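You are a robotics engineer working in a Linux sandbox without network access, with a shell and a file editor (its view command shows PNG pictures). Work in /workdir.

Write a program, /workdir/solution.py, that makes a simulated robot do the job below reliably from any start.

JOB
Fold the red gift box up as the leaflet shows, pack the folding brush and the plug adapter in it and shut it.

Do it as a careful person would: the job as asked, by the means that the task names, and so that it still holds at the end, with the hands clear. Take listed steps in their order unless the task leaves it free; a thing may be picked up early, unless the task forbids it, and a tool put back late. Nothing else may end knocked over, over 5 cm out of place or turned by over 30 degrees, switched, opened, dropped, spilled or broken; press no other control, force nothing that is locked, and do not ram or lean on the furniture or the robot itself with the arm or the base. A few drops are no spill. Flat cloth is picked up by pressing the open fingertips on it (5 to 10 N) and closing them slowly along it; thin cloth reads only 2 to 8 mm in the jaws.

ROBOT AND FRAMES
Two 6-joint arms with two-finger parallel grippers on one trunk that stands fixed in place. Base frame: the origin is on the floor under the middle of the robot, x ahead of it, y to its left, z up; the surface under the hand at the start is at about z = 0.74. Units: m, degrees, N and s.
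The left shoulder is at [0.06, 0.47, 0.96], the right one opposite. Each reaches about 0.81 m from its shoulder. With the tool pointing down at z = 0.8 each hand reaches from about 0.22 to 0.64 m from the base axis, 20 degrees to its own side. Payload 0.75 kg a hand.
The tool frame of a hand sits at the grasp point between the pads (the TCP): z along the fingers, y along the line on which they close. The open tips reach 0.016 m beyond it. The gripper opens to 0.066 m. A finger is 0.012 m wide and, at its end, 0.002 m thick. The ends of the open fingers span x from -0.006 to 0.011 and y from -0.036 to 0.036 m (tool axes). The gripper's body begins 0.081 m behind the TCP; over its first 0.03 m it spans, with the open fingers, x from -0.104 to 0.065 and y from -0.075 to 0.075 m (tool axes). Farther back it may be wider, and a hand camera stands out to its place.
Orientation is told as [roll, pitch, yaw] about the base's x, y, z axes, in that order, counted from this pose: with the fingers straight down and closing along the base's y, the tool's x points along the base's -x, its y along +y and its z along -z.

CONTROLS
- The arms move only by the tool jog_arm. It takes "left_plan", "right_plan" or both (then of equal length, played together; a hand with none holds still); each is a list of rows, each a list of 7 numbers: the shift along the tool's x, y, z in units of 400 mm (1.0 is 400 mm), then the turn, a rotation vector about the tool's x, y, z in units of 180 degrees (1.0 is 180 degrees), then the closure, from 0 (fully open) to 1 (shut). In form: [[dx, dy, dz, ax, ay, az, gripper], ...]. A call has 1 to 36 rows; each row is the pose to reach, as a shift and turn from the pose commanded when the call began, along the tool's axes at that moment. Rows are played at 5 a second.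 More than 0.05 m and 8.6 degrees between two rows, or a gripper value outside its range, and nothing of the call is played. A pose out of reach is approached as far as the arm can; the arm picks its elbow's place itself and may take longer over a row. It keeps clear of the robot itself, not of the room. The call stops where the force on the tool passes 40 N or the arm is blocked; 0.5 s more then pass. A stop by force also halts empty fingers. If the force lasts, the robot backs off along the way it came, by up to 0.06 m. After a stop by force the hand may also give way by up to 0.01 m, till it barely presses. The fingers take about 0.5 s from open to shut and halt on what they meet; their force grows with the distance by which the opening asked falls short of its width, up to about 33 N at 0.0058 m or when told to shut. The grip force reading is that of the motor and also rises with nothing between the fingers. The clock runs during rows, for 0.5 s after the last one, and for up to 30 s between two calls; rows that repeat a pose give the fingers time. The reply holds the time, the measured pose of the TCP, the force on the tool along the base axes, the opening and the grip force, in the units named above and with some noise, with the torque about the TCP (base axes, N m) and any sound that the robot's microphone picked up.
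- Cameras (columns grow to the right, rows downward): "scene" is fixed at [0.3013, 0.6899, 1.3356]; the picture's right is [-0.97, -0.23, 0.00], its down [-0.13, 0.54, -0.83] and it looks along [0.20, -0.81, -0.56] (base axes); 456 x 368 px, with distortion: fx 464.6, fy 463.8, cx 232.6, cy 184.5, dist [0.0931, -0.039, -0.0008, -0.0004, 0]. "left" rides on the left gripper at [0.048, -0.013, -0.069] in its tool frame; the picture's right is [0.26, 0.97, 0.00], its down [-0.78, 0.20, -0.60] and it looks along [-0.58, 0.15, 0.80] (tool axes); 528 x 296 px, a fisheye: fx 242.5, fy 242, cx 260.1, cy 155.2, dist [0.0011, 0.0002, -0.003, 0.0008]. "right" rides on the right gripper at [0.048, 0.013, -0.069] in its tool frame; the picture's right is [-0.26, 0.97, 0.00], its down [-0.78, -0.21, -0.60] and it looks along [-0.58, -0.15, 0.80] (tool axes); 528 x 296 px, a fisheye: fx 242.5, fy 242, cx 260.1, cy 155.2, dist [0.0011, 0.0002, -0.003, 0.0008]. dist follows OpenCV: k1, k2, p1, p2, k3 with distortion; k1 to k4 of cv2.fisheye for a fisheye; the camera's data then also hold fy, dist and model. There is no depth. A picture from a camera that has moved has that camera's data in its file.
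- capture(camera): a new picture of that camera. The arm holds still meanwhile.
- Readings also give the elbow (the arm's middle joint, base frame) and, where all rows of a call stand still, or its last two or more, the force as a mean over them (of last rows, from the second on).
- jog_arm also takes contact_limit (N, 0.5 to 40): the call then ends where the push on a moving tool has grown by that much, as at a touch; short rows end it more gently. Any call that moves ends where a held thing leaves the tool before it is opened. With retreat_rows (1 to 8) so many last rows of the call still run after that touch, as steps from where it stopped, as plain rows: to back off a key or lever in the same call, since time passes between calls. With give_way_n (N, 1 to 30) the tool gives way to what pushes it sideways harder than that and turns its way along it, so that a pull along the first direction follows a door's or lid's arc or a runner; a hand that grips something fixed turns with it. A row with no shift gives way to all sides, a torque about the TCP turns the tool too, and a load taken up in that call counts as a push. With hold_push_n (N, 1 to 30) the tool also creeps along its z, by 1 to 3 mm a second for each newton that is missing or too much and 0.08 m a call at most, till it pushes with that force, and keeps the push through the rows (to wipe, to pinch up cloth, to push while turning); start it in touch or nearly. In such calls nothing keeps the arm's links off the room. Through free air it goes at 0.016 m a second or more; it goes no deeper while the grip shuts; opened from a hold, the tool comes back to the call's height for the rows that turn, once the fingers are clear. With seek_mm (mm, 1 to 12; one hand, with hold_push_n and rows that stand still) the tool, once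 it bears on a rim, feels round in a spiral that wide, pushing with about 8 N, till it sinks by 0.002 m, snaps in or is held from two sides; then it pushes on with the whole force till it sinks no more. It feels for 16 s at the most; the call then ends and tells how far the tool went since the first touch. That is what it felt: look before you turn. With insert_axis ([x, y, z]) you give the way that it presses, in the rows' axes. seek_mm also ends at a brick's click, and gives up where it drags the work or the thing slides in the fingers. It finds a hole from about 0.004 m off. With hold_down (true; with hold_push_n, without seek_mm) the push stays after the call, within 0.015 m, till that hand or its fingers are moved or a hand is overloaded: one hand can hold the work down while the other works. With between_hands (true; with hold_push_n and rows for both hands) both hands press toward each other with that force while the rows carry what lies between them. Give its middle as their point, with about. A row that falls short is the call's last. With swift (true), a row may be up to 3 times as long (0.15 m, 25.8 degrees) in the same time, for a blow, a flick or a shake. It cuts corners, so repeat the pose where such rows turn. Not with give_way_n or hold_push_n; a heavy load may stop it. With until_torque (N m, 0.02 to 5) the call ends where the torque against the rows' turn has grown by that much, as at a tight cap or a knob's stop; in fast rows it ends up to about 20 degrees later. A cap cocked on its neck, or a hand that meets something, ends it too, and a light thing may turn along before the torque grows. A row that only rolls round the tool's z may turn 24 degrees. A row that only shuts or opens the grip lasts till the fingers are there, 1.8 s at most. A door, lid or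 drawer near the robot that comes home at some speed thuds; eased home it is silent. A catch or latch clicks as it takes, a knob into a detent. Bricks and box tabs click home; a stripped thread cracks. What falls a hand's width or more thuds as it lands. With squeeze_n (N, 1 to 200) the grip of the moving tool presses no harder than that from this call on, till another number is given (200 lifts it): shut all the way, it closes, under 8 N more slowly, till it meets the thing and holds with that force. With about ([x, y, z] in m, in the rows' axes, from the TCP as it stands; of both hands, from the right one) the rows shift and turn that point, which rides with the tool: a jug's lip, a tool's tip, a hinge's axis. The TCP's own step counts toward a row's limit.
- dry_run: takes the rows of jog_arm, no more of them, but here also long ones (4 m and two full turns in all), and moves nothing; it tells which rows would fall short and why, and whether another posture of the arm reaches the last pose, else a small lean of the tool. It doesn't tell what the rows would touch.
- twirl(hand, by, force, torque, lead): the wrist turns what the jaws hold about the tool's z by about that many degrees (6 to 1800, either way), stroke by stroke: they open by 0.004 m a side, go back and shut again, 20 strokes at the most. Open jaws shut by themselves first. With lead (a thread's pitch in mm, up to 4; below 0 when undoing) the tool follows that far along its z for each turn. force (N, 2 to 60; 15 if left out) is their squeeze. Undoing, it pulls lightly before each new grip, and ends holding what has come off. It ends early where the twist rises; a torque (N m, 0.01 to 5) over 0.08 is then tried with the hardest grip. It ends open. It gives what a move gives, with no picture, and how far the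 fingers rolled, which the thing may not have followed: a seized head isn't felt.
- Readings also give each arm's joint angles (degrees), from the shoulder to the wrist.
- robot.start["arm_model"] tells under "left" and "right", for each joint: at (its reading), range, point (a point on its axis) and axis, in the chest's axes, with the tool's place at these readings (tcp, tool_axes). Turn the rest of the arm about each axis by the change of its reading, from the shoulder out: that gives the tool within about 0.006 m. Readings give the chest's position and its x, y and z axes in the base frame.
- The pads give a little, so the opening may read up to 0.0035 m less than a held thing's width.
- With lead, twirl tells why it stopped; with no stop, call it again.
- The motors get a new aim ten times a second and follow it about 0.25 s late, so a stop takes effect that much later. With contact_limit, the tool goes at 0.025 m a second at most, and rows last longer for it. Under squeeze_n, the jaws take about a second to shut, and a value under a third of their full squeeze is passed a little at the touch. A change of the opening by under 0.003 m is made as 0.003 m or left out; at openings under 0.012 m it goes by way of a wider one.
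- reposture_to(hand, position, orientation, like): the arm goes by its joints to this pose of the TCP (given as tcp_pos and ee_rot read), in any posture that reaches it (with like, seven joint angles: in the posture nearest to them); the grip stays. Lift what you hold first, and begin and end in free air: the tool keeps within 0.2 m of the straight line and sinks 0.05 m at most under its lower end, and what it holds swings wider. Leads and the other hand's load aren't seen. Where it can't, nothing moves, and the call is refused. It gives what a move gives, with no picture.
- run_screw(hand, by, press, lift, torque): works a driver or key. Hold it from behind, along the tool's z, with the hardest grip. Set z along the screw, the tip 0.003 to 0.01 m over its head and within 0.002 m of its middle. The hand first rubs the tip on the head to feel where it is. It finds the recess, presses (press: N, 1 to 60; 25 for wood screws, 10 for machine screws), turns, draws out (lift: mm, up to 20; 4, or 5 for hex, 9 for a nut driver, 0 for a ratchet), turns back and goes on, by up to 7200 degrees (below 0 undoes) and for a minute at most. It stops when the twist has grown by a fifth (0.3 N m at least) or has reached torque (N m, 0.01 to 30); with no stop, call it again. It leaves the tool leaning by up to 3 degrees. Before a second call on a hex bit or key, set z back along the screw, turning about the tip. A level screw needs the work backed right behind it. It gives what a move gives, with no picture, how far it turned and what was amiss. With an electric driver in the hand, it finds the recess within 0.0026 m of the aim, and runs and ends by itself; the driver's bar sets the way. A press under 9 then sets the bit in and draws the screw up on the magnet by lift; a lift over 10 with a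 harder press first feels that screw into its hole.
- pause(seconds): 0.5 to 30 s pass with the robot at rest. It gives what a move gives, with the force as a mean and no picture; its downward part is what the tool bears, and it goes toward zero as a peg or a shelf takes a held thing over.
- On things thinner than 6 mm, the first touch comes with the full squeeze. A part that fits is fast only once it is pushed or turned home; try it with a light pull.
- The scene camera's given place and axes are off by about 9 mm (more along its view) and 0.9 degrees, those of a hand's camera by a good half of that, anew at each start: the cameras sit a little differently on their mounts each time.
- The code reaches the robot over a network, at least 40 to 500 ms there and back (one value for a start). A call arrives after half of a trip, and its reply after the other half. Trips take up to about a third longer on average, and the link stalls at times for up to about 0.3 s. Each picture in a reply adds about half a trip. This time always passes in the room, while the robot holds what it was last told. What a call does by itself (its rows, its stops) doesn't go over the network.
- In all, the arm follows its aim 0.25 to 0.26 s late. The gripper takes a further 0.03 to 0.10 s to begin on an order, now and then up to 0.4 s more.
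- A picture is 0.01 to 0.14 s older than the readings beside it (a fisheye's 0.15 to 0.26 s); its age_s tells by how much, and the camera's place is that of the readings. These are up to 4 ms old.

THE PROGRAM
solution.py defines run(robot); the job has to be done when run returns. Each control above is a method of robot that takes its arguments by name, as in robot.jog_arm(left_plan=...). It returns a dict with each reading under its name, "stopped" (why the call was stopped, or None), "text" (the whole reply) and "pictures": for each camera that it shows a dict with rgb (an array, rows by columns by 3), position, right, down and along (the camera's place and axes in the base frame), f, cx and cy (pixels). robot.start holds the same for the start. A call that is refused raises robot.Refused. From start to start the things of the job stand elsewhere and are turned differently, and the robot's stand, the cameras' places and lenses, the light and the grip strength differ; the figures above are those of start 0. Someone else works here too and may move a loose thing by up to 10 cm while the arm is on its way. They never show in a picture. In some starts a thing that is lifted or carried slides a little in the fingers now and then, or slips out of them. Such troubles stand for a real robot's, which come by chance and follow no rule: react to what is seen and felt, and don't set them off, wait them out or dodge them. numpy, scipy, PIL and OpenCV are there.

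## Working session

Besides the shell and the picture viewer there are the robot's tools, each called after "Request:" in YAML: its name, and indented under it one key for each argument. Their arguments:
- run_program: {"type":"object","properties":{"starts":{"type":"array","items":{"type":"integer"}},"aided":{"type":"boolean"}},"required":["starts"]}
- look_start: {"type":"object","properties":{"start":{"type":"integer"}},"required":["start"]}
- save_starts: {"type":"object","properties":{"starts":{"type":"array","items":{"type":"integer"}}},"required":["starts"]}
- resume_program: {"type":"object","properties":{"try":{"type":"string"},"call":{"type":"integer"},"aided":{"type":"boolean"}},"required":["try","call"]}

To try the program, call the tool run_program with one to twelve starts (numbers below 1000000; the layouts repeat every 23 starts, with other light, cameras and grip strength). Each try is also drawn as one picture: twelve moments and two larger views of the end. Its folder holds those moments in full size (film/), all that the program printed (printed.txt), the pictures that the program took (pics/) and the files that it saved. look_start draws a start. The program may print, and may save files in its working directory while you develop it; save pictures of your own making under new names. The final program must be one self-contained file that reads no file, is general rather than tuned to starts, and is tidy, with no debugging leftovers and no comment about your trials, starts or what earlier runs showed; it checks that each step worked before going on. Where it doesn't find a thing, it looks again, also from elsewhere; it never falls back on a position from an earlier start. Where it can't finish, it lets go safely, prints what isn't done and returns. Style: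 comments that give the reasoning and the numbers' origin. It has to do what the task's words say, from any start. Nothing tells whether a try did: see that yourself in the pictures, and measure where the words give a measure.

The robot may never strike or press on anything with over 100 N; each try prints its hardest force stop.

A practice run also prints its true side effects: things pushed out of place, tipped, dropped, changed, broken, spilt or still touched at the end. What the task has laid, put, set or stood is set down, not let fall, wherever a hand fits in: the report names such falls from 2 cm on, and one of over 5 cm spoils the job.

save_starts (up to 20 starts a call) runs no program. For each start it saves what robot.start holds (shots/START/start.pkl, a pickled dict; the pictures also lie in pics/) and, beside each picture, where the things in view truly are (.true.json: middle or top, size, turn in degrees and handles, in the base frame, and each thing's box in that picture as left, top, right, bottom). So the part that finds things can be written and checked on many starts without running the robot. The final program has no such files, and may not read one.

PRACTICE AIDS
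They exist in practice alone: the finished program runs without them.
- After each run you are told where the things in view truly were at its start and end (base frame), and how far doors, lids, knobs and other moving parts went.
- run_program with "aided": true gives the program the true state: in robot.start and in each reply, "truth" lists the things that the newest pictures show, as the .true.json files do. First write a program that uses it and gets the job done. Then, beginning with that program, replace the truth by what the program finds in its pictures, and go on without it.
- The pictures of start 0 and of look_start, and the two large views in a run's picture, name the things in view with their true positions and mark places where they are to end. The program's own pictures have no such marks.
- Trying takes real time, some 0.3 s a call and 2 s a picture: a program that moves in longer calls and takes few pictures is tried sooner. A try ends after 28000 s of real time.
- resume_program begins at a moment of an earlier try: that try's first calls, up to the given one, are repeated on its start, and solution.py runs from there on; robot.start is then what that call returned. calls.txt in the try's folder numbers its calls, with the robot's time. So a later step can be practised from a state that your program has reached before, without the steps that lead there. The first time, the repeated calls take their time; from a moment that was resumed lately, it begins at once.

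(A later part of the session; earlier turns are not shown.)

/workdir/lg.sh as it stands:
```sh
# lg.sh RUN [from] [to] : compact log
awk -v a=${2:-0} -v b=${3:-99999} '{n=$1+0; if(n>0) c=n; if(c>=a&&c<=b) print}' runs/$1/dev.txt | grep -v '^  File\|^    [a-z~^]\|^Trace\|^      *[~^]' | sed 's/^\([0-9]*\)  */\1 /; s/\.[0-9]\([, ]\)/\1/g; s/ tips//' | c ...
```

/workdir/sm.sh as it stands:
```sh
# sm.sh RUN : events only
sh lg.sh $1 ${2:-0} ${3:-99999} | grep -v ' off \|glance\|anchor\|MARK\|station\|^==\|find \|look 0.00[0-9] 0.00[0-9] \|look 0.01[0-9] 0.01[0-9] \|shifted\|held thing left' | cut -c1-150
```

```bash
cd /workdir; cat src/fold.py
```

```text
# ----------------------------------------------------------------- folding
# A crease that is held for 5 s keeps about 0.63 of its bend beyond 8 degrees, so all
# that has to stay up by itself is bent well past its place.

SET = 25                          # rows that make those 5 s
LOW = -1.4                        # the roll at which, as the wrist gives, both fingertips bear: on card and on the table
SPINS = 1, -1                     # which finger is the inner one
# A panel's length out from its crease, and the places along the crease where it can be taken (mm).
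SPANS = {"right_side": (57, (0, -40, 40)), "left_side": (57, (0, -40, 40)), "right_wing": (50, (202,)),
         "left_wing": (50, (-202,)), "flap": (48.4, (0, -15, 15))}
BASE_PLACES = list(product((-25, 0, 25), (0, 15, 30, 45)))
TABS = 2
END_PLACES = [(0, 165), (0, 210), (0, -155)]


class Spot(namedtuple("Spot", "name spin along")):
    """A place and way round to take a panel that lies on the table."""

    def at(self, roll, gap, out=-3, up=0):
        return straddle(FLAT.hinge(self.name), roll, gap, self.spin, out, self.along, up)

    @property
    def pinch(self):
        return self.at(0, CARD, -CARD / 2)

    @property
    def poses(self):
        """The extremes of levering it up."""
        return self.at(*np.transpose([(0, 66, -3, 65), (-4, 66, -3, 0), (25, 60, -3, 0), (48, 66, -3, 0),
                                      (48, 45, -3, 0), (0, 4, -3, 0)]))


def spots(*names):
    return [Spot(name, spin, along) for name in names for along in SPANS[name][1] for spin in SPINS]


def rest_angle(bend):
    return 0.63 * (bend - 8)


def span_of(box, name):
    """How far a panel reaches out from its crease, and how high (mm)."""
    angle = np.radians(box[name])
    return SPANS[name][0] * np.cos(angle) + CARD * np.sin(angle), SPANS[name][0] * np.sin(angle)


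def stroke(bench, arm, spot, gap, inset, pull):
    """Bend a panel up that lies too low for a finger to get under it.

    One fingertip presses inside the crease while the other clamps the far edge, and the hand
    rolls up about the first. Both hold by friction alone, of about half their force. So the
    hand presses hard, squeezes little, and pulls inward, which loads the edge but not the tip.
    """
    name, at = spot.name, spot.at
    bench.anchor(arm, at(LOW, gap, -inset))
    bench.work(arm, *at(np.linspace(LOW, 20, 9), gap, -inset), push=pull - 21 * Z)
    # If the fingers have closed in, the edge has slipped off or the panel stands up already.
    top = 48 if arm.gap > gap - 12 else 20
    # By now the crease has broken, and takes less force.
    bench.work(arm, *at(np.linspace(20, top, 10), gap, -inset), push=pull - 16 * Z, hold=SET - 5)
    if arm.gap > 1:
        beyond = np.degrees(np.arccos(np.clip((arm.gap - 0.6 * inset + 1) / SPANS[name][0], 0, 1)))
        bench.expect(**{name: max(rest_angle(top + beyond - 4), bench.box[name])})
    bench.work(arm, at(top, 66, -inset, 2), gap=66, hold=3)
    bench.work(arm, at(10, 66, -inset, 6))
    bench.leave(arm, bench.box.pose @ at(0, 66, -inset, 65))


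def stand_up(bench, arm, spot):
    """Get a panel upright and pinched at its root.

    From about 30 degrees on, its edge slides up the pad, and shutting the fingers is enough.
    """
    name, at = spot.name, spot.at
    pull = -3.5 * (bench.box.pose @ FLAT.hinge(name))[:3, 0]
    for _ in range(6):
        span, height = span_of(bench.box, name)
        steep = bench.box[name] > 38
        inset = 5 if steep else min((66 - span) / 2, 8)
        wide = min(span + 16, 66)
        bench.approach(arm, at(LOW, wide, -inset, 25 + height), wide)
        bench.work(arm, at(LOW, wide, -inset), step=0.008)
        bench.go(arm, arm.goal, push=16 if steep else 21, hold=1)
        bench.expect(**{name: bench.box[name]})
        if steep:
            break
        gap = bench.grip(arm, bench.box.pose @ at(LOW, span + inset - 0.5, -inset), 6, push=pull - 21 * Z, least=span - 6)
        if gap < 1.2:
            raise Trouble("the edge was missed")
        if gap < span - 1 - height / 6:
            break
        stroke(bench, arm, spot, gap, inset, pull)
    else:
        raise Trouble("the panel did not come up")
    for gap in np.linspace(min(span, arm.gap - 6), 8, 4)[:4 * (arm.gap > 14)]:
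        bench.work(arm, at(0, gap, -4), gap=gap, push=16, hold=1, squeeze_n=12)
    if not 1.2 < bench.grip(arm, bench.box.pose @ spot.pinch, 12, push=3) < 8:
        raise Trouble("the panel did not stand up between the fingers")
    bench.anchor(arm, spot.pinch)


def raise_panel(bench, names):
    """Stand a side or a wing up and lean it in by 45 degrees."""
    arm, spot, _ = bench.station([Way(spot, spot.poses, 66, rising=family(spot.name)) for spot in spots(*names)])
    stand_up(bench, arm, spot)
    bench.expect(**{spot.name: 72})
    bench.work(arm, *spot.at(np.linspace(0, 45, 10), CARD, -CARD / 2, 4), push=2, hold=SET)
    bench.work(arm, spot.at(0, CARD, -3, 2))
    bench.release(arm, 50, bench.box.pose @ spot.at(0, 50, -8, 2))
    bench.leave(arm, bench.box.pose @ spot.at(0, 50, -8, 65))


def overbend_side(bench, names):
    """Push a side over to 152 degrees with one pad, 47 mm from the crease: then it stays upright."""
    def at(name, spin, angle):
        x, _, z = np.moveaxis(1000 * apply(turn(1, -np.asarray(angle)), mm(47, 0, -CARD / 2)), -1, 0)
        return straddle(bench.box.hinge(name), 0, 40, spin, x - 40, 0, z - CARD / 2)

    ways = [Way((name, spin), np.array([move(0, 0, 35) @ at(name, spin, 45), *at(name, spin, (45, 90, 152))]), 40)
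            for name, spin in product(names, SPINS)]
    arm, (name, spin), hold = bench.station(ways, holds(bench.box, END_PLACES, 40))
    bench.hold(bench.other(arm), hold, 6)
    start = bench.box[name] - 14
    bench.approach(arm, move(0, 0, 35) @ at(name, spin, start), 40)
    bench.expect(**{name: 89}, **{ear: -14 for ear in EARS if PANELS[ear].parent == name})
    bench.work(arm, *at(name, spin, np.linspace(start, 135, 11)))
    down = (bench.box.pose @ bench.box.hinge(name) @ turn(1, -152))[:3, 2]
    bench.work(arm, at(name, spin, 152), push=12 * down, step=0.003, hold=SET + 5)
    bench.work(arm, *at(name, spin, np.linspace(135, 75, 8)))
    bench.leave(arm)
    bench.leave(bench.other(arm))


def on_ear(box, name, spin, depth):
    """A pinch on an ear from above, 38 mm from its crease and `depth` below its top."""
    x, y = np.sign(PANELS[name].corners[0])
    axes = np.transpose([-x * spin * Y, spin * Z, -x * X])
    return box.frames()[name] @ move(x * (146.5 - depth), y * (63.2 + 38), CARD / 2) @ pose(axes) @ FINGERTIP


def fold_ear(bench, names):
    """Swing an ear in to 150 degrees."""
    def at(name, spin, angle, side=88):
        return on_ear(bench.box.but(**{PANELS[name].parent: side, name: angle}), name, spin, 13)

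    ways = [Way((name, spin), np.array([move(0, 0, 30) @ at(name, spin, -14), *at(name, spin, np.linspace(-14, 150, 8)),
                                        move(0, 0, 35) @ at(name, spin, 90)]), 26)
            for name, spin in product(names, SPINS)]
    arm, (name, spin), hold = bench.station(ways, holds(bench.box, END_PLACES, 40))
    bench.hold(bench.other(arm), hold, 6)
    start = bench.box[name]
    first = at(name, spin, start, bench.box[PANELS[name].parent])
    bench.approach(arm, move(0, 0, 30) @ first, 30)
    bench.work(arm, first, step=0.008)
    if not 1.2 < bench.grip(arm, arm.goal, 8) < 6:
        raise Trouble("the ear was missed")
    bench.expect(**{name: 89})
    bench.work(arm, *at(name, spin, np.linspace(start, 150, 22)), push=1, hold=SET)
    bench.work(arm, *at(name, spin, np.linspace(150, 90, 8)), push=1)
    bench.release(arm, 20)
    bench.leave(arm)
    bench.leave(bench.other(arm))


def crease_front(bench, _):
    """Tip the box forward by a front ear, so that the table bends the front wall.

    Levering it up like the sides would break the inner wall's crease first; a broken crease
    takes all further bend, and the wall would then jam on the floor instead of rolling over.
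    """
    def tipped(angle):
        return CREASES["front"] @ turn(1, angle) @ inv(CREASES["front"])

    def at(name, spin):
        return on_ear(bench.box, name, spin, 30)

    top = 45
    swept = apply(tipped(np.linspace(10, top, 6)), bench.box.points(family("back"))).reshape(-1, 3)

    def clear(name, spin):
        return lambda arm, frame: arm.clearance(arm.ik(frame @ tipped(top) @ at(name, spin)), CARD, apply(frame, swept)) > 15

    ways = [Way((name, spin), np.array([move(0, 0, 45) @ at(name, spin), *tipped(np.linspace(0, top, 4)) @ at(name, spin)]),
                20, rising=PANELS, suits=clear(name, spin))
            for name, spin in product(("right_front_ear", "left_front_ear"), SPINS)]
    arm, choice, _ = bench.station(ways)
    bench.park(bench.other(arm))
    bench.approach(arm, move(0, 0, 45) @ at(*choice), 24)
    bench.work(arm, at(*choice), step=0.008)
    if not 1.2 < bench.grip(arm, arm.goal, 25) < 6:
        raise Trouble("the ear was missed")
    bench.expect(front=rest_angle(top))
    bench.work(arm, *tipped(np.linspace(0, top, 16)) @ at(*choice), push=4, hold=SET)
    bench.work(arm, *tipped(np.linspace(top, 0, 16)) @ at(*choice), push=2)
    bench.release(arm, 24)
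    bench.leave(arm, move(0, 0, 45) @ arm.goal)


# Rolling the inner wall over: angles of front, rim and inner wall; the hand's roll; the outer
# finger's distance from the front wall; the inner finger's place on the inner wall.
ROLL_OVER = np.array([(62, 0, 0, 28, 50, 36), (88, 20, 8, 28, 35, 36), (84, 66, 10, 28, 10, 42),
                      (84, 83, 15, 25, 4, 44), (86, 90, 25, 14, 3, 45), (88, 95, 35, 0, 3, 47),
                      (88, 95, 50, 0, 4, 49), (88, 95, 64, 0, 4, 50)], float)


def cupping(box, spin, keys):
    """One finger behind the front wall and the other on the inner wall's back. Gives poses and gaps."""
    front, rim, inner, roll, free, reach = keys.T
    frames = box.but(front=front, rim=rim, inner=inner).frames()
    tip = frames["inner"] @ move(0, -PANELS["inner"].distance - reach, 0)
    height = 1000 * (inv(frames["front"]) @ tip)[:, 2, 3]
    gaps = np.minimum(64, (height + free) / np.cos(np.radians(roll - 90 + front)))
    return straddle(pose(p=tip[:, :3, 3]) @ turn(2, -90), -roll, gaps, spin), gaps


def across_front(spin, gap, along=0, up=9):
    """The outer fingertip at the foot of the front wall, the other `gap` farther in."""
    return straddle(move(along, gap - 70, up) @ turn(2, -90), 0, gap, spin)


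def roll_inner_wall(bench, _):
    """Raise the front wall and roll the inner wall over the ears."""
    def scooping(spin, front, gap):
        """The far edge on a pad, 20 mm from the fingertip, with the hand leaning out."""
        edge = Box(front=front).frames()["inner"] @ move(0, -187, 0)
        return straddle(pose(p=edge[..., :3, 3]) @ turn(2, -90), -28, gap, spin) @ move(0, 0, 20)

    keys, start = ROLL_OVER, max(min(bench.box["front"], 55) - 5, 14)
    ways = [Way(spin, np.array([move(0, -10, 30) @ scooping(spin, start, 4), scooping(spin, start, 4),
                                *cupping(bench.box, spin, keys)[0], across_front(spin, 9), across_front(spin, 30, up=80)]),
                64, slice(6), family("front")) for spin in SPINS]
    arm, spin, hold = bench.station(ways, holds(bench.box, BASE_PLACES, 10))
    bench.hold(bench.other(arm), hold, 12)
    bench.approach(arm, move(0, -10, 30) @ scooping(spin, start, 4), 4)
    bench.work(arm, move(0, -10, 0) @ scooping(spin, start, 4))
    bench.expect(front=90, rim=81, inner=98)
    bench.work(arm, *scooping(spin, np.linspace(start, 50, 8), 4))
    bench.work(arm, scooping(spin, 58, 50), gap=50, hold=2)
    for k in range(len(keys) - 1):
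        poses, gaps = cupping(bench.box, spin, np.linspace(keys[k], keys[k + 1], 7)[1:])
        bench.play(arm, arm.ik(bench.box.pose @ poses), gap=gaps, hold=2, push=3 * (k > 1))
        if k == 2:                # the wall is now between the fingers, and needs the holder's room
            bench.leave(bench.other(arm))
            bench.park(bench.other(arm))
    press_home(bench, arm, spin)


def press_home(bench, arm, spin, along=0):
    """Shut the fingers on the double wall, which slides the tabs over their slots, and press them in."""
    for gap in (30, 25, 20, 16, 12.5):
        bench.work(arm, across_front(spin, gap, along), gap=gap, step=0.004, hold=2)
    if not 6 < bench.grip(arm, bench.box.pose @ across_front(spin, 9, along), 20) < 11:
        raise Trouble("the inner wall did not come to the front wall")
    for up, force in ((8, 8), (7, 14), (6, 19), (5, 23), (4, 28)):
        if bench.clicks < TABS:
            bench.work(arm, across_front(spin, 9, along, up), push=force, step=0.002, hold=3)
    bench.release(arm, 26)
    bench.leave(arm, move(0, 0, 75) @ arm.goal)


def press_tabs(bench, _):
    """Take the double wall anew, if possible at another place, when a tab has not clicked."""
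    places = np.random.default_rng(round(bench.reply["time_s"])).permutation([-45, 0, 45])[:2]
    ways = [Way((spin, along), np.array([across_front(spin, 44, along, up) for up in (80, 9)]), 44)
            for spin, along in product(SPINS, places)]
    arm, (spin, along), _ = bench.station(ways)
    bench.approach(arm, move(0, -5, 0) @ across_front(spin, 44, along, 80), 44)
    bench.work(arm, move(0, -5, 0) @ across_front(spin, 44, along))
    press_home(bench, arm, spin, along)


def swung(crease, grip, angle, roll, outward=0.0):
    """A pinch with its fingertips carried round a crease by `angle`, but the hand rolled by only `roll`."""
    axis = FLAT.hinge(crease) @ move(0, 0, -CARD / 2)
    tips = inv(axis) @ grip @ inv(FINGERTIP)
    place = apply(turn(1, -angle) @ move(outward, 0, 0), tips[:3, 3])
    return axis @ pose(p=place) @ turn(1, -roll) @ pose(tips[:3, :3]) @ FINGERTIP


def raise_back(bench, _):
    """Stand the flap up and lift lid and back wall by it; the lid's own crease stays flat."""
    def at(spot, angle, roll=0.0):
        return swung("back", spot.pinch, angle, roll, np.minimum(angle / 3, 3))

    ways = [Way(spot, np.array([*spot.poses, *at(spot, np.linspace(0, 95, 6)),
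                                at(spot, 42, 52), at(spot, 44, 15) @ move(0, 0, -60)]), CARD, slice(6, None),
                family("back")) for spot in spots("flap")]
    arm, spot, hold = bench.station(ways, holds(bench.box, BASE_PLACES, 10))
    stand_up(bench, arm, spot)
    bench.hold(bench.other(arm), hold, 8)
    bench.expect(flap=52, back=40, lid=2)
    bench.work(arm, *at(spot, np.linspace(0, 94, 30)), hold=SET)
    # On the way up the flap was bent back, so it is set again on the way down.
    bench.work(arm, *at(spot, np.linspace(94, 55, 10)), *at(spot, *np.linspace((55, 0), (42, 52), 12).T), hold=SET)
    bench.work(arm, *at(spot, 44, np.linspace(48, 15, 6)))
    bench.release(arm, 40)
    bench.leave(arm, arm.goal @ move(0, 0, -60))
    bench.leave(bench.other(arm))
```

```bash
cd /workdir; cat src/arm.py src/box.py; cat devrun.py
```

```text
# -------------------------------------------------------------------- arms

class Trouble(Exception):
    """A step did not go as planned."""


DOWN = turn(1, 180)
LINKS = 0.3059, 0.3, 0.2          # upper arm, forearm, wrist to TCP (arm_model)
KINK = np.radians(11.31)          # the upper arm's bend: its angle less the shoulder's reading
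LIMITS = np.radians([[-175, -92.7, -9.3, -175, -105, -175], [175, 81.3, 166.7, 175, 126, 175]])
STIFFNESS = np.degrees([0.9, 4.6, 4.0, 0.6, 0.65, 0.18])  # N m / rad, from pressing on the table
JOINTS = [0, 1, 3, 4, 5, 6]       # of the seven readings; the third never moves


class Arm:
    """Kinematics and servo model of one arm.

    `err` holds what the readings don't know: the base's turn and shift (6), the joints'
    zero errors (6) and the camera's mount (6). Poses that include it are called true.
    """

    def __init__(self, hand, start):
        self.hand = hand
        self.mirror = np.array([-1, 1, 1, -1, 1, -1]) if hand == "left" else np.ones(6)
        self.kink = np.array([0, KINK, -KINK, 0, 0, 0])
        self.shoulder = np.add(start["arm_model"][hand]["point"][1], start["chest position"])
        self.err = np.zeros(18)
        self.update(start)
        self.mount = inv(self.read) @ camera_pose(start["pictures"][hand])
        self.command = self.read      # the pose last commanded
        self.aim = self.q             # the joints that command is to give
        self.sense = np.zeros(6)      # the way each joint last moved
        self.closure = 0.0
        self.load = None              # the held item's middle in the tool frame, and its half sizes (mm)
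        self.busy = False             # at work, and not to be sent out of the way

    def update(self, reply):
        R = Rotation.from_euler("xyz", reply[self.hand + "_ee_rot"], degrees=True).as_matrix()
        self.read = pose(R, reply[self.hand + "_tcp_pos"]) @ DOWN
        q = np.radians(reply[self.hand + "_joint angles"])[JOINTS] * self.mirror + self.kink
        self.q = self.refine(q, self.read)
        self.gap = 1000 * reply[self.hand + "_finger_gap"]
        self.force = np.array(reply.get(self.hand + "_mean force", reply[self.hand + "_force"]))

    def chain(self, q, err):
        """Frames after each joint, and the tool's."""
        q = np.asarray(q) + err[6:12]
        T, frames = pose(p=self.shoulder) @ twist(err), []
        for i, (axis, length) in enumerate(zip((2, 1, 1, 2, 1, 2), (0, 0, LINKS[0], LINKS[1], 0, 0))):
            T = T @ pose(p=length * Z) @ about(axis, q[..., i])
            frames.append(T)
        return frames + [T @ pose(p=LINKS[2] * Z)]

    def fk(self, q, err=None):
        return self.chain(q, self.err if err is None else err)[-1]

    def nominal(self, q):
        return self.fk(q, np.zeros(18))

    def axes(self, q):
        """Origins and axes of the joints, and the tool's pose."""
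        frames = self.chain(q, np.zeros(18))
        axes = [T[:3, k] for T, k in zip(frames, (2, 1, 1, 2, 1, 2))]
        return np.array(frames)[:6, :3, 3], np.array(axes), frames[-1]

    def refine(self, q, read):
        """The joint readings are rounded to 0.1 degrees; the pose reading is finer."""
        at, axes, T = self.axes(q)
        J = np.vstack([np.cross(axes, T[:3, 3] - at).T, 0.1 * axes.T])
        e = np.r_[read[:3, 3] - T[:3, 3], 0.1 * rotvec(read[:3, :3] @ T[:3, :3].T)]
        return q + np.linalg.solve(J.T @ J + 1e-4 * np.eye(6), J.T @ e)

    def ik(self, T):
        """Joints for true poses, elbow up and wrist not flipped; NaN where out of reach."""
        T = inv(pose(p=self.shoulder) @ twist(self.err)) @ T
        x, y, z = np.moveaxis(T[..., :3, 3] - LINKS[2] * T[..., :3, 2], -1, 0)
        a, b = LINKS[:2]
        cos = (x * x + y * y + z * z - a * a - b * b) / (2 * a * b)
        bend = np.arccos(np.where(np.abs(cos) < 1, cos, np.nan))
        waist = np.arctan2(y, x)
        lift = np.arctan2(np.hypot(x, y), z) - np.arctan2(b * np.sin(bend), a + b * np.cos(bend))
        M = about(1, -lift - bend) @ about(2, -waist) @ T
        wrist = [np.arctan2(M[..., 1, 2], M[..., 0, 2]), np.arccos(np.clip(M[..., 2, 2], -1, 1)),
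                 np.arctan2(M[..., 2, 1], -M[..., 2, 0])]
        return np.stack([waist, lift, bend] + wrist, -1) - self.err[6:12]

    def slack(self, q):
        """Degrees left along a joint path (last but one axis) to a limit or a singular posture."""
        room = np.degrees(np.minimum(q - LIMITS[0], LIMITS[1] - q))
        room[..., 1] *= 2         # a degree at the shoulder is worth more than one at the wrist
        room[..., 2] = np.minimum(room[..., 2], np.degrees(q[..., 2]) - 15)
        room[..., 4] = np.minimum(room[..., 4], np.degrees(q[..., 4]) - 8)
        jump = np.abs(np.diff(q, axis=-2)).max((-1, -2), initial=0) > 2.2
        return np.where(jump, -99, np.nan_to_num(room, nan=-99).min((-1, -2)))

    @property
    def now(self):
        return self.fk(self.q)

    @property
    def goal(self):
        return self.fk(self.aim)

    @property
    def empty(self):
        return self.gap < 66 * (1 - self.closure) + 1.5

    def heading(self, points):
        """The direction (degrees) from the shoulder to points."""
        x, y, _ = np.moveaxis(points - self.shoulder, -1, 0)
        return np.degrees(np.arctan2(y, x))

    def camera(self, q, err=None):
        err = self.err if err is None else err
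        return self.fk(q, err) @ self.mount @ twist(err[12:])

    def parts(self, q, gap):
        """Points that span the hand's parts, the forearm and the upper arm."""
        frames = self.chain(q, self.err)
        return [apply(frames[-1], p) for p in hand_parts(gap)] + [apply(frames[i], LINK_POINTS) for i in (2, 1)]

    def off_stand(self, q, gap):
        """Distance (mm) of the hand from the limit at the robot's stand, which goes by the readings."""
        hand = apply(self.nominal(q), hand_points(gap))
        return 1000 * np.maximum(hand[..., 0] - STAND[0], hand[..., 2] - STAND[1]).min(-1)

    def clearance(self, q, gap, points):
        """Least distance (mm) of hand, load and forearm from the points and the stand, for each posture."""
        frames = self.chain(q, self.err)
        p = apply(inv(frames[2]), points)
        p[..., 2] -= np.clip(p[..., 2], 0, LINKS[1])
        forearm = 1000 * np.linalg.norm(p, axis=-1).min(-1, initial=1) - 45
        # The stand's limit has its own margin, so it weighs less than real things.
        stand = self.off_stand(q, gap)
        stand = np.where(stand > 0, 10 + 3 * stand, stand)
        distances = [hand_distance(frames[-1], gap, points), forearm, stand]
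        if self.load:
            outside = 1000 * np.abs(apply(inv(frames[-1] @ self.load[0]), points)) - self.load[1]
            distances.append(block(*np.moveaxis(outside, -1, 0)).min(-1))
        return np.min(distances, 0)

    def lead(self, q, push):
        """The command that brings the soft joints to q and has them push with that force (N).

        Each joint sags under the links' weight and trails its command by a friction band;
        masses and bands were fitted to free moves.
        """
        at, axes, T = self.axes(q)
        weight = np.zeros(6)
        for mass, centre, n in ((0.8, (at[1] + at[2]) / 2, 2), (0.75, (at[2] + at[4]) / 2, 4),
                                (0.75, apply(T, mm(-15, 0, -120)), 6), (0.1, apply(T, mm(0, 0, -148)), 5)):
            weight[:n] += np.sum(axes[:n] * np.cross(centre - at[:n], -9.81 * mass * Z), 1)
        sag = np.radians([0, 0.158, 0.18, 0.65, 0.45, 0]) * weight
        band = np.radians([0.26, 0.13 + 0.08 * abs(weight[1]), 0.45, 0.12, 0.09, 0.22])
        self.sense = np.clip(self.sense + (q - self.aim) / np.radians(0.08), -1, 1)
        self.aim = q
        return q - sag + self.sense * band + np.cross(axes, T[:3, 3] - at) @ push / STIFFNESS


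def closure_for(gap):
    return float(np.clip(1 - gap / 66, 0, 1))


class Body:
    """Plays paths of true poses on the robot and takes pictures."""

    def __init__(self, robot):
        self.robot = robot
        self.arms = [Arm(hand, robot.start) for hand in ("left", "right")]
        self.reply = robot.start
        self.clicks = 0           # how many have been heard

    def call(self, control, **arguments):
        try:
            reply = getattr(self.robot, control)(**arguments)
        except self.robot.Refused as refusal:
            raise Trouble(f"{control} was refused: {refusal}")
        self.clicks += "".join(re.findall("heard:.*", reply["text"])).count("click")
        if "left_tcp_pos" in reply:
            self.reply = reply
            for arm in self.arms:
                arm.update(reply)
        return reply

    def sync(self, arm, q):
        """Go to joints q close by. Rows are relative to the last command; this makes it known exactly."""
        q = arm.lead(q, np.zeros(3))
        T = arm.nominal(q)
        like = np.zeros(7)
        like[JOINTS] = np.degrees((q - arm.kink) * arm.mirror)
        angles = Rotation.from_matrix((T @ DOWN)[:3, :3]).as_euler("xyz", degrees=True)
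        self.call("reposture_to", hand=arm.hand, position=T[:3, 3].tolist(), orientation=angles.tolist(),
                  like=like.tolist())
        arm.command = T

    def play(self, arm, joints, gap=None, push=0.0, hold=0, **options):
        self.together([(arm, joints, gap, push)], hold, **options)

    def together(self, tracks, hold=0, **options):
        """Play equally long tracks (arm, joints, gaps in mm, push in N: downward or a vector)."""
        arms, paths = [track[0] for track in tracks], []
        for arm, joints, gap, push in tracks:
            gaps = np.broadcast_to(66 * (1 - arm.closure) if gap is None else gap, len(joints))
            push = -push * Z if np.isscalar(push) else push
            paths.append([(arm.nominal(arm.lead(q, push)), closure_for(g)) for q, g in zip(joints, gaps)])
        rows, last = [], [arm.command for arm in arms]
        for goals in zip(*paths):
            n = max(len(polyline([A, B], 0.048, 8.3)) - 1 for A, (B, _) in zip(last, goals))
            rows += [[(between(A, B, k / n), c) for A, (B, c) in zip(last, goals)] for k in range(1, n + 1)]
            last = [B for B, _ in goals]
        rows += rows[-1:] * hold
        while rows:
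            plans = {arm.hand + "_plan": [] for arm in arms}
            for row in rows[:36]:
                for arm, (T, closure) in zip(arms, row):
                    D = inv(arm.command) @ T
                    plans[arm.hand + "_plan"].append([*D[:3, 3] / 0.4, *rotvec(D[:3, :3]) / np.pi, closure])
            stopped = self.call("jog_arm", **{k: np.array(v).tolist() for k, v in plans.items()}, **options)["stopped"]
            for arm, (T, closure) in zip(arms, row):
                arm.command, arm.closure = arm.read if stopped else T, closure
            # Card that snaps over between the fingers ends a call as a lost load would; then the rest follows.
            snapped = re.search(r"row (\d+).*left the tool", stopped or "")
            if stopped and (not snapped or any(arm.load for arm in arms)):
                for arm in arms:
                    arm.aim = arm.q
                raise Trouble(f"the arm was stopped: {stopped}")
            rows = rows[min(int(snapped[1]), len(rows) - 1) if snapped else 36:]

    def go(self, arm, *poses, step=0.015, degrees=5, **how):
        """Follow straight pieces through true poses."""
        joints = arm.ik(polyline([arm.goal, *poses], step, degrees))
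        if arm.slack(joints) < -4:
            raise Trouble(f"the {arm.hand} arm cannot follow its path")
        self.play(arm, joints[1:], **how)

    def swing(self, arm, *postures, **how):
        """Go through postures along straight lines in joint space."""
        corners = [arm.aim, *postures]
        dense = np.vstack([np.linspace(a, b, int(np.abs(b - a).max() / 0.015) + 2) for a, b in zip(corners, postures)])
        poses, keep = arm.fk(dense), [0]
        for i in range(1, len(dense)):
            d, a = apart(poses[keep[-1]], poses[i])
            if d > 0.03 or a > 6.5:
                keep.append(i)
        self.play(arm, np.vstack([dense[keep[1:]], postures[-1]]), **how)

    def wait(self, seconds):
        self.call("pause", seconds=seconds)

    def picture(self, arm=None):
        name = arm.hand if arm else "scene"
        pic = dict(self.call("capture", camera=name)["pictures"][name], arm=arm)
        if arm:
            pic.update(q=arm.refine(arm.q, camera_pose(pic) @ inv(arm.mount)), gap=arm.gap)
        return pic


# ----------------------------------------------------------------- the box
# The box's frame has its origin on the table under the middle of the base and +y toward
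# the lid. Sizes are in mm, measured on pictures of the flat blank.

CARD = 3.0
Panel = namedtuple("Panel", "parent heading distance corners")


def blank_panels():
    """Each panel hangs on a crease that lies `distance` from the origin, toward `heading`."""
    def whole(*half):
        return np.array(half + tuple((-x, y) for x, y in half[::-1]), float)

    panels = {
        "base": Panel(None, 0, 0, whole((91.5, -66.5), (91.5, 66.5))),
        "front": Panel("base", -90, 66.5, whole((92, -123.5), (92, -66.5))),
        "rim": Panel("front", -90, 123.5, whole((88.8, -130.5), (89, -123.5))),
        "inner": Panel("rim", -90, 130.5, whole((33, -187), (34.5, -190), (65, -190), (66.5, -187),
                                                (86.5, -187), (88.8, -130.5))),
        "back": Panel("base", 90, 66.5, whole((92, 66.5), (92, 123.8))),
        "lid": Panel("back", 90, 123.8, whole((88, 123.8), (88, 246.6))),
        "flap": Panel("lid", 90, 246.6, whole((82, 246.6), (70.5, 295))),
    }
    side = np.array([(91.5, -63.2), (148.5, -63.2), (148.5, 63.2), (91.5, 63.2)])
    ear = np.array([(94.5, 63.2), (146.5, 63.2), (146.5, 104.3), (137, 122.5), (94.5, 122.5)])
    wing = np.array([(87, 128.3), (96, 130), (107, 137), (117, 148), (127, 163), (137, 182), (137, 221.5),
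                     (87, 239.8)])
    for name, k, heading in (("right", 1, 0), ("left", -1, 180)):
        panels[f"{name}_side"] = Panel("base", heading, 91.5, side * (k, 1))
        panels[f"{name}_front_ear"] = Panel(f"{name}_side", -90, 63.2, ear * (k, -1))
        panels[f"{name}_back_ear"] = Panel(f"{name}_side", 90, 63.2, ear * (k, 1))
        panels[f"{name}_wing"] = Panel("lid", heading, 87, wing * (k, 1))
    return panels


PANELS = blank_panels()
SIDES, EARS, WINGS = ([name for name in PANELS if name.endswith(kind)] for kind in ("side", "ear", "wing"))
CREASES = {name: turn(2, p.heading) @ move(p.distance, 0, CARD / 2) for name, p in PANELS.items()}


def family(name):
    """A panel and all that hang on it."""
    return [name] + [other for child, panel in PANELS.items() if panel.parent == name for other in family(child)]


def border(corners, step):
    """Points along a polygon, with the direction in which it goes on from each."""
    points, ways = [], []
    for a, b in zip(corners, np.roll(corners, -1, 0)):
        n = int(np.ceil(np.linalg.norm(b - a) / step))
        points += list(np.linspace(a, b, n, endpoint=False))
        ways += [unit(b - a)] * n
    return np.array(points), np.array(ways)


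def face(corners, step=12):
    """Points (m) all over a panel, in the middle of the card."""
    ticks = [np.arange(a + step / 2, b - step / 3, step) for a, b in zip(corners.min(0), corners.max(0))]
    grid = np.stack(np.meshgrid(*ticks), -1).reshape(-1, 2)
    inside = [cv2.pointPolygonTest(corners.astype(np.float32), p.tolist(), False) > 0 for p in grid]
    flat = np.vstack([border(corners, 8)[0], grid[np.array(inside, bool)]])
    return np.c_[flat, np.full(len(flat), CARD / 2)] / 1000


FACES = {name: face(panel.corners) for name, panel in PANELS.items()}


class Box(dict):
    """The box's place (x, y in mm, yaw) and the angles of its creases; arrays give stacks of poses."""

    def __missing__(self, name):
        return 0.0

    def but(self, **changes):
        return Box(self, **changes)

    def at(self, T):
        return self.but(x=1000 * T[0, 3], y=1000 * T[1, 3], yaw=np.degrees(np.arctan2(T[1, 0], T[0, 0])))

    @property
    def pose(self):
        return move(self["x"], self["y"], 1000 * TABLE) @ turn(2, self["yaw"])

    @property
    def locked(self):
        """Whether the inner wall's tabs are home: without them the front wall sinks back to 57 degrees."""
        return self["front"] > 84

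    def frames(self):
        """For each panel the motion that takes it from the flat blank to its place in the box's frame."""
        frames = {"base": np.eye(4)}
        for name, panel in list(PANELS.items())[1:]:
            frames[name] = frames[panel.parent] @ CREASES[name] @ turn(1, -self[name]) @ inv(CREASES[name])
        return frames

    def point(self, name, *flat):
        return apply(self.frames()[name], mm(*flat))

    def hinge(self, name):
        """Frame on the parent's inner face at a crease: x out across it, y along it, z up."""
        return self.frames()[PANELS[name].parent] @ CREASES[name] @ move(0, 0, CARD / 2)

    def points(self, names=PANELS):
        frames = self.frames()
        return np.vstack([apply(frames[name], FACES[name]) for name in names] + [np.zeros((0, 3))])


FLAT = Box()

# ======================= dev wrapper
import pickle,os,sys,traceback,time
np.set_printoptions(linewidth=200,suppress=True,precision=1)
NAMES={'lid':'lid','lid flap':'flap','back wall':'back','left lid wing':'left_wing','right lid wing':'right_wing','left front ear':'left_front_ear','right front ear':'right_front_ear','left back ear':'left_back_ear','right back ear':'right_back_ear','left side':'left_side','right side':'right_side','front wall':'front','wall top':'rim','inner wall':'inner'}
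SHORT={n:(''.join(w[0] for w in n.split('_')).upper() if '_' in n else n) for n in PANELS}
PIV={'lid':(0,123.8),'flap':(0,246.6),'back':(0,66.5),'left_wing':(-87,185.5),'right_wing':(87,185.5),'left_front_ear':(-120.7,-63.2),'right_front_ear':(120.7,-63.2),'left_back_ear':(-120.7,63.2),'right_back_ear':(120.7,63.2),'left_side':(-91.5,0),'right_side':(91.5,0),'front':(0,-66.5),'rim':(0,-123.5),'inner':(0,-130.5)}
def truth_box(things,old=None,guess=None):
    T={t['name'].replace('red gift box ',''):t for t in things}
    B=Box(old or {}); parts={NAMES[k]:t for k,t in T.items() if k in NAMES}
    for n,t in parts.items(): B[n]=t['now']
    t=T.get('red gift box')
    if t: B.update(x=t['centre'][0]*1000,y=t['centre'][1]*1000,yaw=t['yaw'])
    if 'inside' in T: B['yaw']=T['inside']['yaw']
    ref=guess or old
    if ref and abs(wrap(B['yaw']-ref['yaw']))>135: B['yaw']=wrap(B['yaw']+180)
    def known(n): return n=='base' or (n in parts and known(PANELS[n][0]))
    use=[n for n in parts if known(PANELS[n][0])]
    if use:
        x0=np.array([B['x'],B['y'],B['yaw']],float)
        def res(x):
            b=B.but(x=x[0],y=x[1],yaw=x[2]); fr=b.frames(); F=b.pose
            return np.r_[np.concatenate([(apply(F@fr[n],mm(*PIV[n],1.5))-parts[n]['pivot'])[:2]*1000 for n in use]),(x-x0)*([1,1,1] if t else [.001,.001,.01])]
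        x=least_squares(res,x0,max_nfev=5).x; B.update(x=x[0],y=x[1],yaw=x[2])
    B.seen=set(parts); B.lift=(t['centre'][2]-.7415,t.get('tilt')) if t else None
    return B
def brief(B,skip=True):
    return '(%.0f %.0f %.1f) '%(B['x'],B['y'],B['yaw'])+' '.join('%s%s%.0f'%(SHORT[n],'=' if n in getattr(B,'seen',PANELS) else '~',B[n]) for n in PANELS if n!='base' and abs(B[n])>1.5 and not(skip and n in SIDES+EARS+['front'] and abs(B[n]-88)<4.6) and not(skip and n in('rim','inner') and abs(B['inner']-99)<5 and abs(B['rim']-82)<5))+(' UP%.0f,%s'%(B.lift[0]*1000,B.lift[1]) if getattr(B,'lift',None) and (B.lift[0]>.0015 or (B.lift[1] or 0)>1) else '')
class DevBench(Worker):
    def __init__(s,robot):
        s.calls=0; s.log=[]; s.seen=robot.start.get('truth',[]); s._tb=None; s._old=None; s.npic=0; s.wall=0
        super().__init__(robot)
    def call(s,control,**k):
        t=time.time(); r=super().call(control,**k); s.calls+=1; s.wall+=time.time()-t
        if 'truth' in r: s.seen=r['truth']; s._old=s._tb or s._old; s._tb=None
        for l in r['text'].split('\n'):
            if any(w in l for w in('heard','stopped','short')) and 'truth' not in l: print('   ',s.calls,'NOTE',l[:200])
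        return r
    def view(s,arm=None):
        v=super().view(arm); s.npic+=1
        s.log.append(dict(call=s.calls,pic={k:(x.hand if k=='arm' and x else x) for k,x in v.pic.items()},camera=v.camera,open=np.packbits(v.open>0),truth=s.seen,box=s.box and dict(s.box),err=[a.err for a in s.arms]))
        return v
    @property
    def true(s):
        if s._tb is None: s._tb=truth_box(s.seen,s._old,s.box)
        return s._tb
    def tell(s,a,tag=''):
        if not s.seen: print(s.calls,tag,a.hand[0],'gap %.1f'%a.gap); return
        F=inv(s.box.pose); T=F@a.now; D=F@a.goal
        P=apply(inv(s.true.pose)@a.now,np.array([[3,k*a.gap/2,16] for k in(1,-1)])/1000)*1000
        f=lambda v,n=0:','.join('%.*f'%(n,x) for x in v)
        print(s.calls,tag,a.hand[0],'off',f((T[:3,3]-D[:3,3])*1000),'tips',f(P[0],1),f(P[1],1),'F',f(F[:3,:3]@a.force),'gap %.1f'%a.gap,brief(s.true))
    def mark(s,name):
        rb,lg=s.robot,s.log; s.robot=None; s.log=[]
        pickle.dump(s,open('ck_%s_%d.pkl'%(name,s.calls),'wb')); s.robot,s.log=rb,lg; print('MARK',name,s.calls,'pics',s.npic,'wall %.0f cpu %.0f sim %.0f'%(s.wall,time.process_time(),s.reply['time_s']))
    def diff(s):
        if not s.seen: return brief(s.box)
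        B,T=s.box,s.true
        return brief(B)+' | err %.0f %.0f %.1f '%(B['x']-T['x'],B['y']-T['y'],wrap(B['yaw']-T['yaw']))+' '.join('%s%+.0f'%(SHORT[n],B[n]-T[n]) for n in T.seen if abs(B[n]-T[n])>(3.5 if n not in ('rim','inner') else 8))+(' UP%.0f,%s'%(T.lift[0]*1000,T.lift[1]) if T.lift and (T.lift[0]>.0015 or (T.lift[1] or 0)>1) else '')
    verbose=False
    def together(s,tracks,hold=0,**o):
        try: super().together(tracks,hold,**o)
        finally:
            if s.verbose:
                for t in tracks:
                    if t[0].busy: s.tell(t[0],'    ')
    def look(s):
        MM.clear()
        try: super().look()
        finally: print(s.calls,'look',' '.join(MM),s.diff())
    def glance(s,arm,*a):
        MM.clear(); B=s.box
        try: super().glance(arm,*a)
        finally: print(s.calls,' glance',arm.hand[0],' '.join(MM),'%.1f %.1f %.1f'%tuple(s.box[k]-B[k] for k in('x','y','yaw')),s.diff().split('|')[-1] if s.loose else '')
    def station(s,*a):
        r=super().station(*a); print(s.calls,'station',r[0].hand[0].upper(),r[1] if len(str(r[1]))<40 else ''); return r
    def shift_box(s,goal,sc):
        super().shift_box(goal,sc); print(s.calls,' shifted',s.diff())
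    def grip(s,arm,*a,**k):
        g=super().grip(arm,*a,**k); s.tell(arm,'  grip'); return g
    def anchor(s,*a):
        B=s.box; super().anchor(*a); print(s.calls,'  anchor %.1f %.1f'%(s.box['x']-B['x'],s.box['y']-B['y']),s.diff().split('|')[-1])
MM=[]; _mm=mismatch
def mismatch(*a):
    r=_mm(*a); MM.append('%.3f'%r); return r
_fi=find_item
def find_item(*a):
    r=_fi(*a); print('   find',a[0].name[:4],'%.2f'%r[1],r[0][:2,3]*1000); return r
def chain(b,resumed,upto=99):
    if not resumed: b.survey(b.calibrate()); print(b.diff(),'edge %.3f'%b.edge); b.stage=0; b.mark('s0')
    for k,(what,step,names,done) in enumerate(stages(b)):
        if b.stage<=k<upto:
            print('==',k,what); b.persist(step,names,done); b.stage=k+1; b.mark('s%d'%(k+1))
def run(robot):
    sys.stdout=open('dev.txt','w',buffering=1)
    if robot.start['time_s']>0.5: b=pickle.load(open('/workdir/resume.pkl','rb')); b.robot=robot; b.__dict__.setdefault('clicks',0)
    else: b=DevBench(robot)
    try: body(b,robot.start['time_s']>0.5)
    except Exception: traceback.print_exc(file=sys.stdout)
    finally: pickle.dump(b.log,open('log.pkl','wb'))
```

```bash
cd /workdir; sh sm.sh 086_start2; echo; sh sm.sh 086_start0
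```

```text
(340 -168 -3.9)  | err -6 -1 -0  edge -0.352
 475 NOTE heard: click, click
Starting the step over: the box is not where it was.
Starting the step over: the box is not where it was.
 639 NOTE stopped in row 2 (left hand): the force on the tool passed its limit at 42 N (the readings are from after the stop); the commanded pose is n
Starting the step over: the arm was stopped: stopped in row 2 (left hand): the force on the tool passed its limit at 42 N (the readings are from after
devlib.Trouble: it did not work with: back

(300 -106 -16.5)  | err -0 2 0  edge -0.348
Starting the step over: the box is not where it was.
Starting the step over: the box is not where it was.
Starting the step over: the panel did not stand up between the fingers.
 615 NOTE heard: click, click
Starting the step over: the plug adapter could not be brought within reach.
Starting the step over: the plug adapter could not be brought within reach.
Starting the step over: the plug adapter is not where it was.
Starting the step over: the plug adapter could not be brought within reach.
devlib.Trouble: it did not work with: plug adapter
```

```bash
cd /workdir; sh lg.sh 086_start2 476 700 | grep -v ' off ' | head -80; ls runs/086_start2
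```

```text
483 look 0.001 0.001 (372 -111 0.2)  | err -6 -1 -0 LS-4 RFE-4
MARK s5 483 pics 98 wall 376 cpu 39 sim 858
== 5 press its tabs home
MARK s6 483 pics 98 wall 376 cpu 39 sim 858
== 6 raise the lid's wings
483 station L 
486 glance l 0.000 -0 0 0 
490 anchor -2 0  err -7 -1 -0 
498 glance l 0.000 -5 0 -0  err -6 -1 -0 
502 anchor -4 -0  err -5 -1 -0 
510 glance l 0.000 -11 3 -0  err -6 -1 -0 
517 anchor -0 1  err -6 -1 -0 RW-59
525 look 0.001 0.001 (347 -105 -0.6) RW=76 | err -6 -1 -0 
528 glance r 0.000 -0 -0 -0 
533 shifted (324 -272 -19.9) RW=76 | err -8 -4 -0 
533 station R 
537 glance r 0.000 5 3 0 
541 anchor 0 1  err -3 2 0 
549 glance r 0.001 -9 -3 -1  err -3 -1 0 
558 anchor 2 -0  err -2 -1 1 LW-60
569 look 0.001 0.001 (323 -271 -21.7) RW=75 LW=71 | err -6 -1 -0 
MARK s7 569 pics 108 wall 473 cpu 43 sim 1010
== 7 raise the flap and the back wall
574 glance r 0.000 -0 -0 0 
579 shifted (338 -64 -12.8) RW=75 LW=71 | err 6 39 -2 RBE+19
582 station L Spot(name='flap', spin=1, along=15)
585 glance l 0.000 0 0 0 
Starting the step over: the box is not where it was.
593 look 0.001 0.001 (327 -103 -10.5) RW=75 LW=71 | err -5 -1 -0 RBE+19
596 glance r 0.000 -0 0 -0 
601 shifted (318 -59 -13.0) RW=75 LW=71 | err 12 31 4 RBE+19
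604 station L Spot(name='flap', spin=1, along=15)
607 glance l 0.081 0 0 0 
Starting the step over: the box is not where it was.
615 look 0.001 0.001 (302 -91 -18.0) RW=75 LW=71 | err -5 -1 -0 RBE+19
617 station L Spot(name='flap', spin=-1, along=15)
620 glance l 0.000 -0 -0 0 
624 anchor 0 -0  err -5 -2 -0 LW+9
632 glance l 0.000 -1 -0 0  err -5 -2 -0 LW+9
636 anchor 0 -0  err -5 -1 -0 RBE+19 LW+9
 639 NOTE stopped in row 2 (left hand): the force on the tool passed its limit at 42 N (the readings are from after the stop); the commanded pose is now the measured one
Starting the step over: the arm was stopped: stopped in row 2 (left hand): the force on the tool passed its limit at 42 N (the readings are from after the stop); the comm
648 look 0.001 0.001 (302 -112 -17.6) flap=40 RW=74 LW=72 | err -5 -2 -0 RBE+19
651 glance r 0.004 0 1 -0 
656 shifted (294 -30 -9.8) flap=40 RW=74 LW=72 | err -7 -2 -0 RBE+19
659 station L Spot(name='flap', spin=1, along=15)
662 glance l 0.003 2 0 -0 
669 anchor -0 -1  err -5 -3 -0 flap-48 RBE+19
689 look 0.003 0.003 (296 -24 -8.8) back=6 lid=44 flap=47 RW=73 LW=73 | err -5 -0 -0 RFE-4
devlib.Trouble: it did not work with: back
calls.txt
ck_s0_191.pkl
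ck_s1_280.pkl
ck_s2_318.pkl
ck_s3_414.pkl
ck_s4_432.pkl
ck_s5_483.pkl
ck_s6_483.pkl
ck_s7_569.pkl
dev.txt
devlib_used.py
film
film.png
log.pkl
pics
printed.txt
solution.py
```

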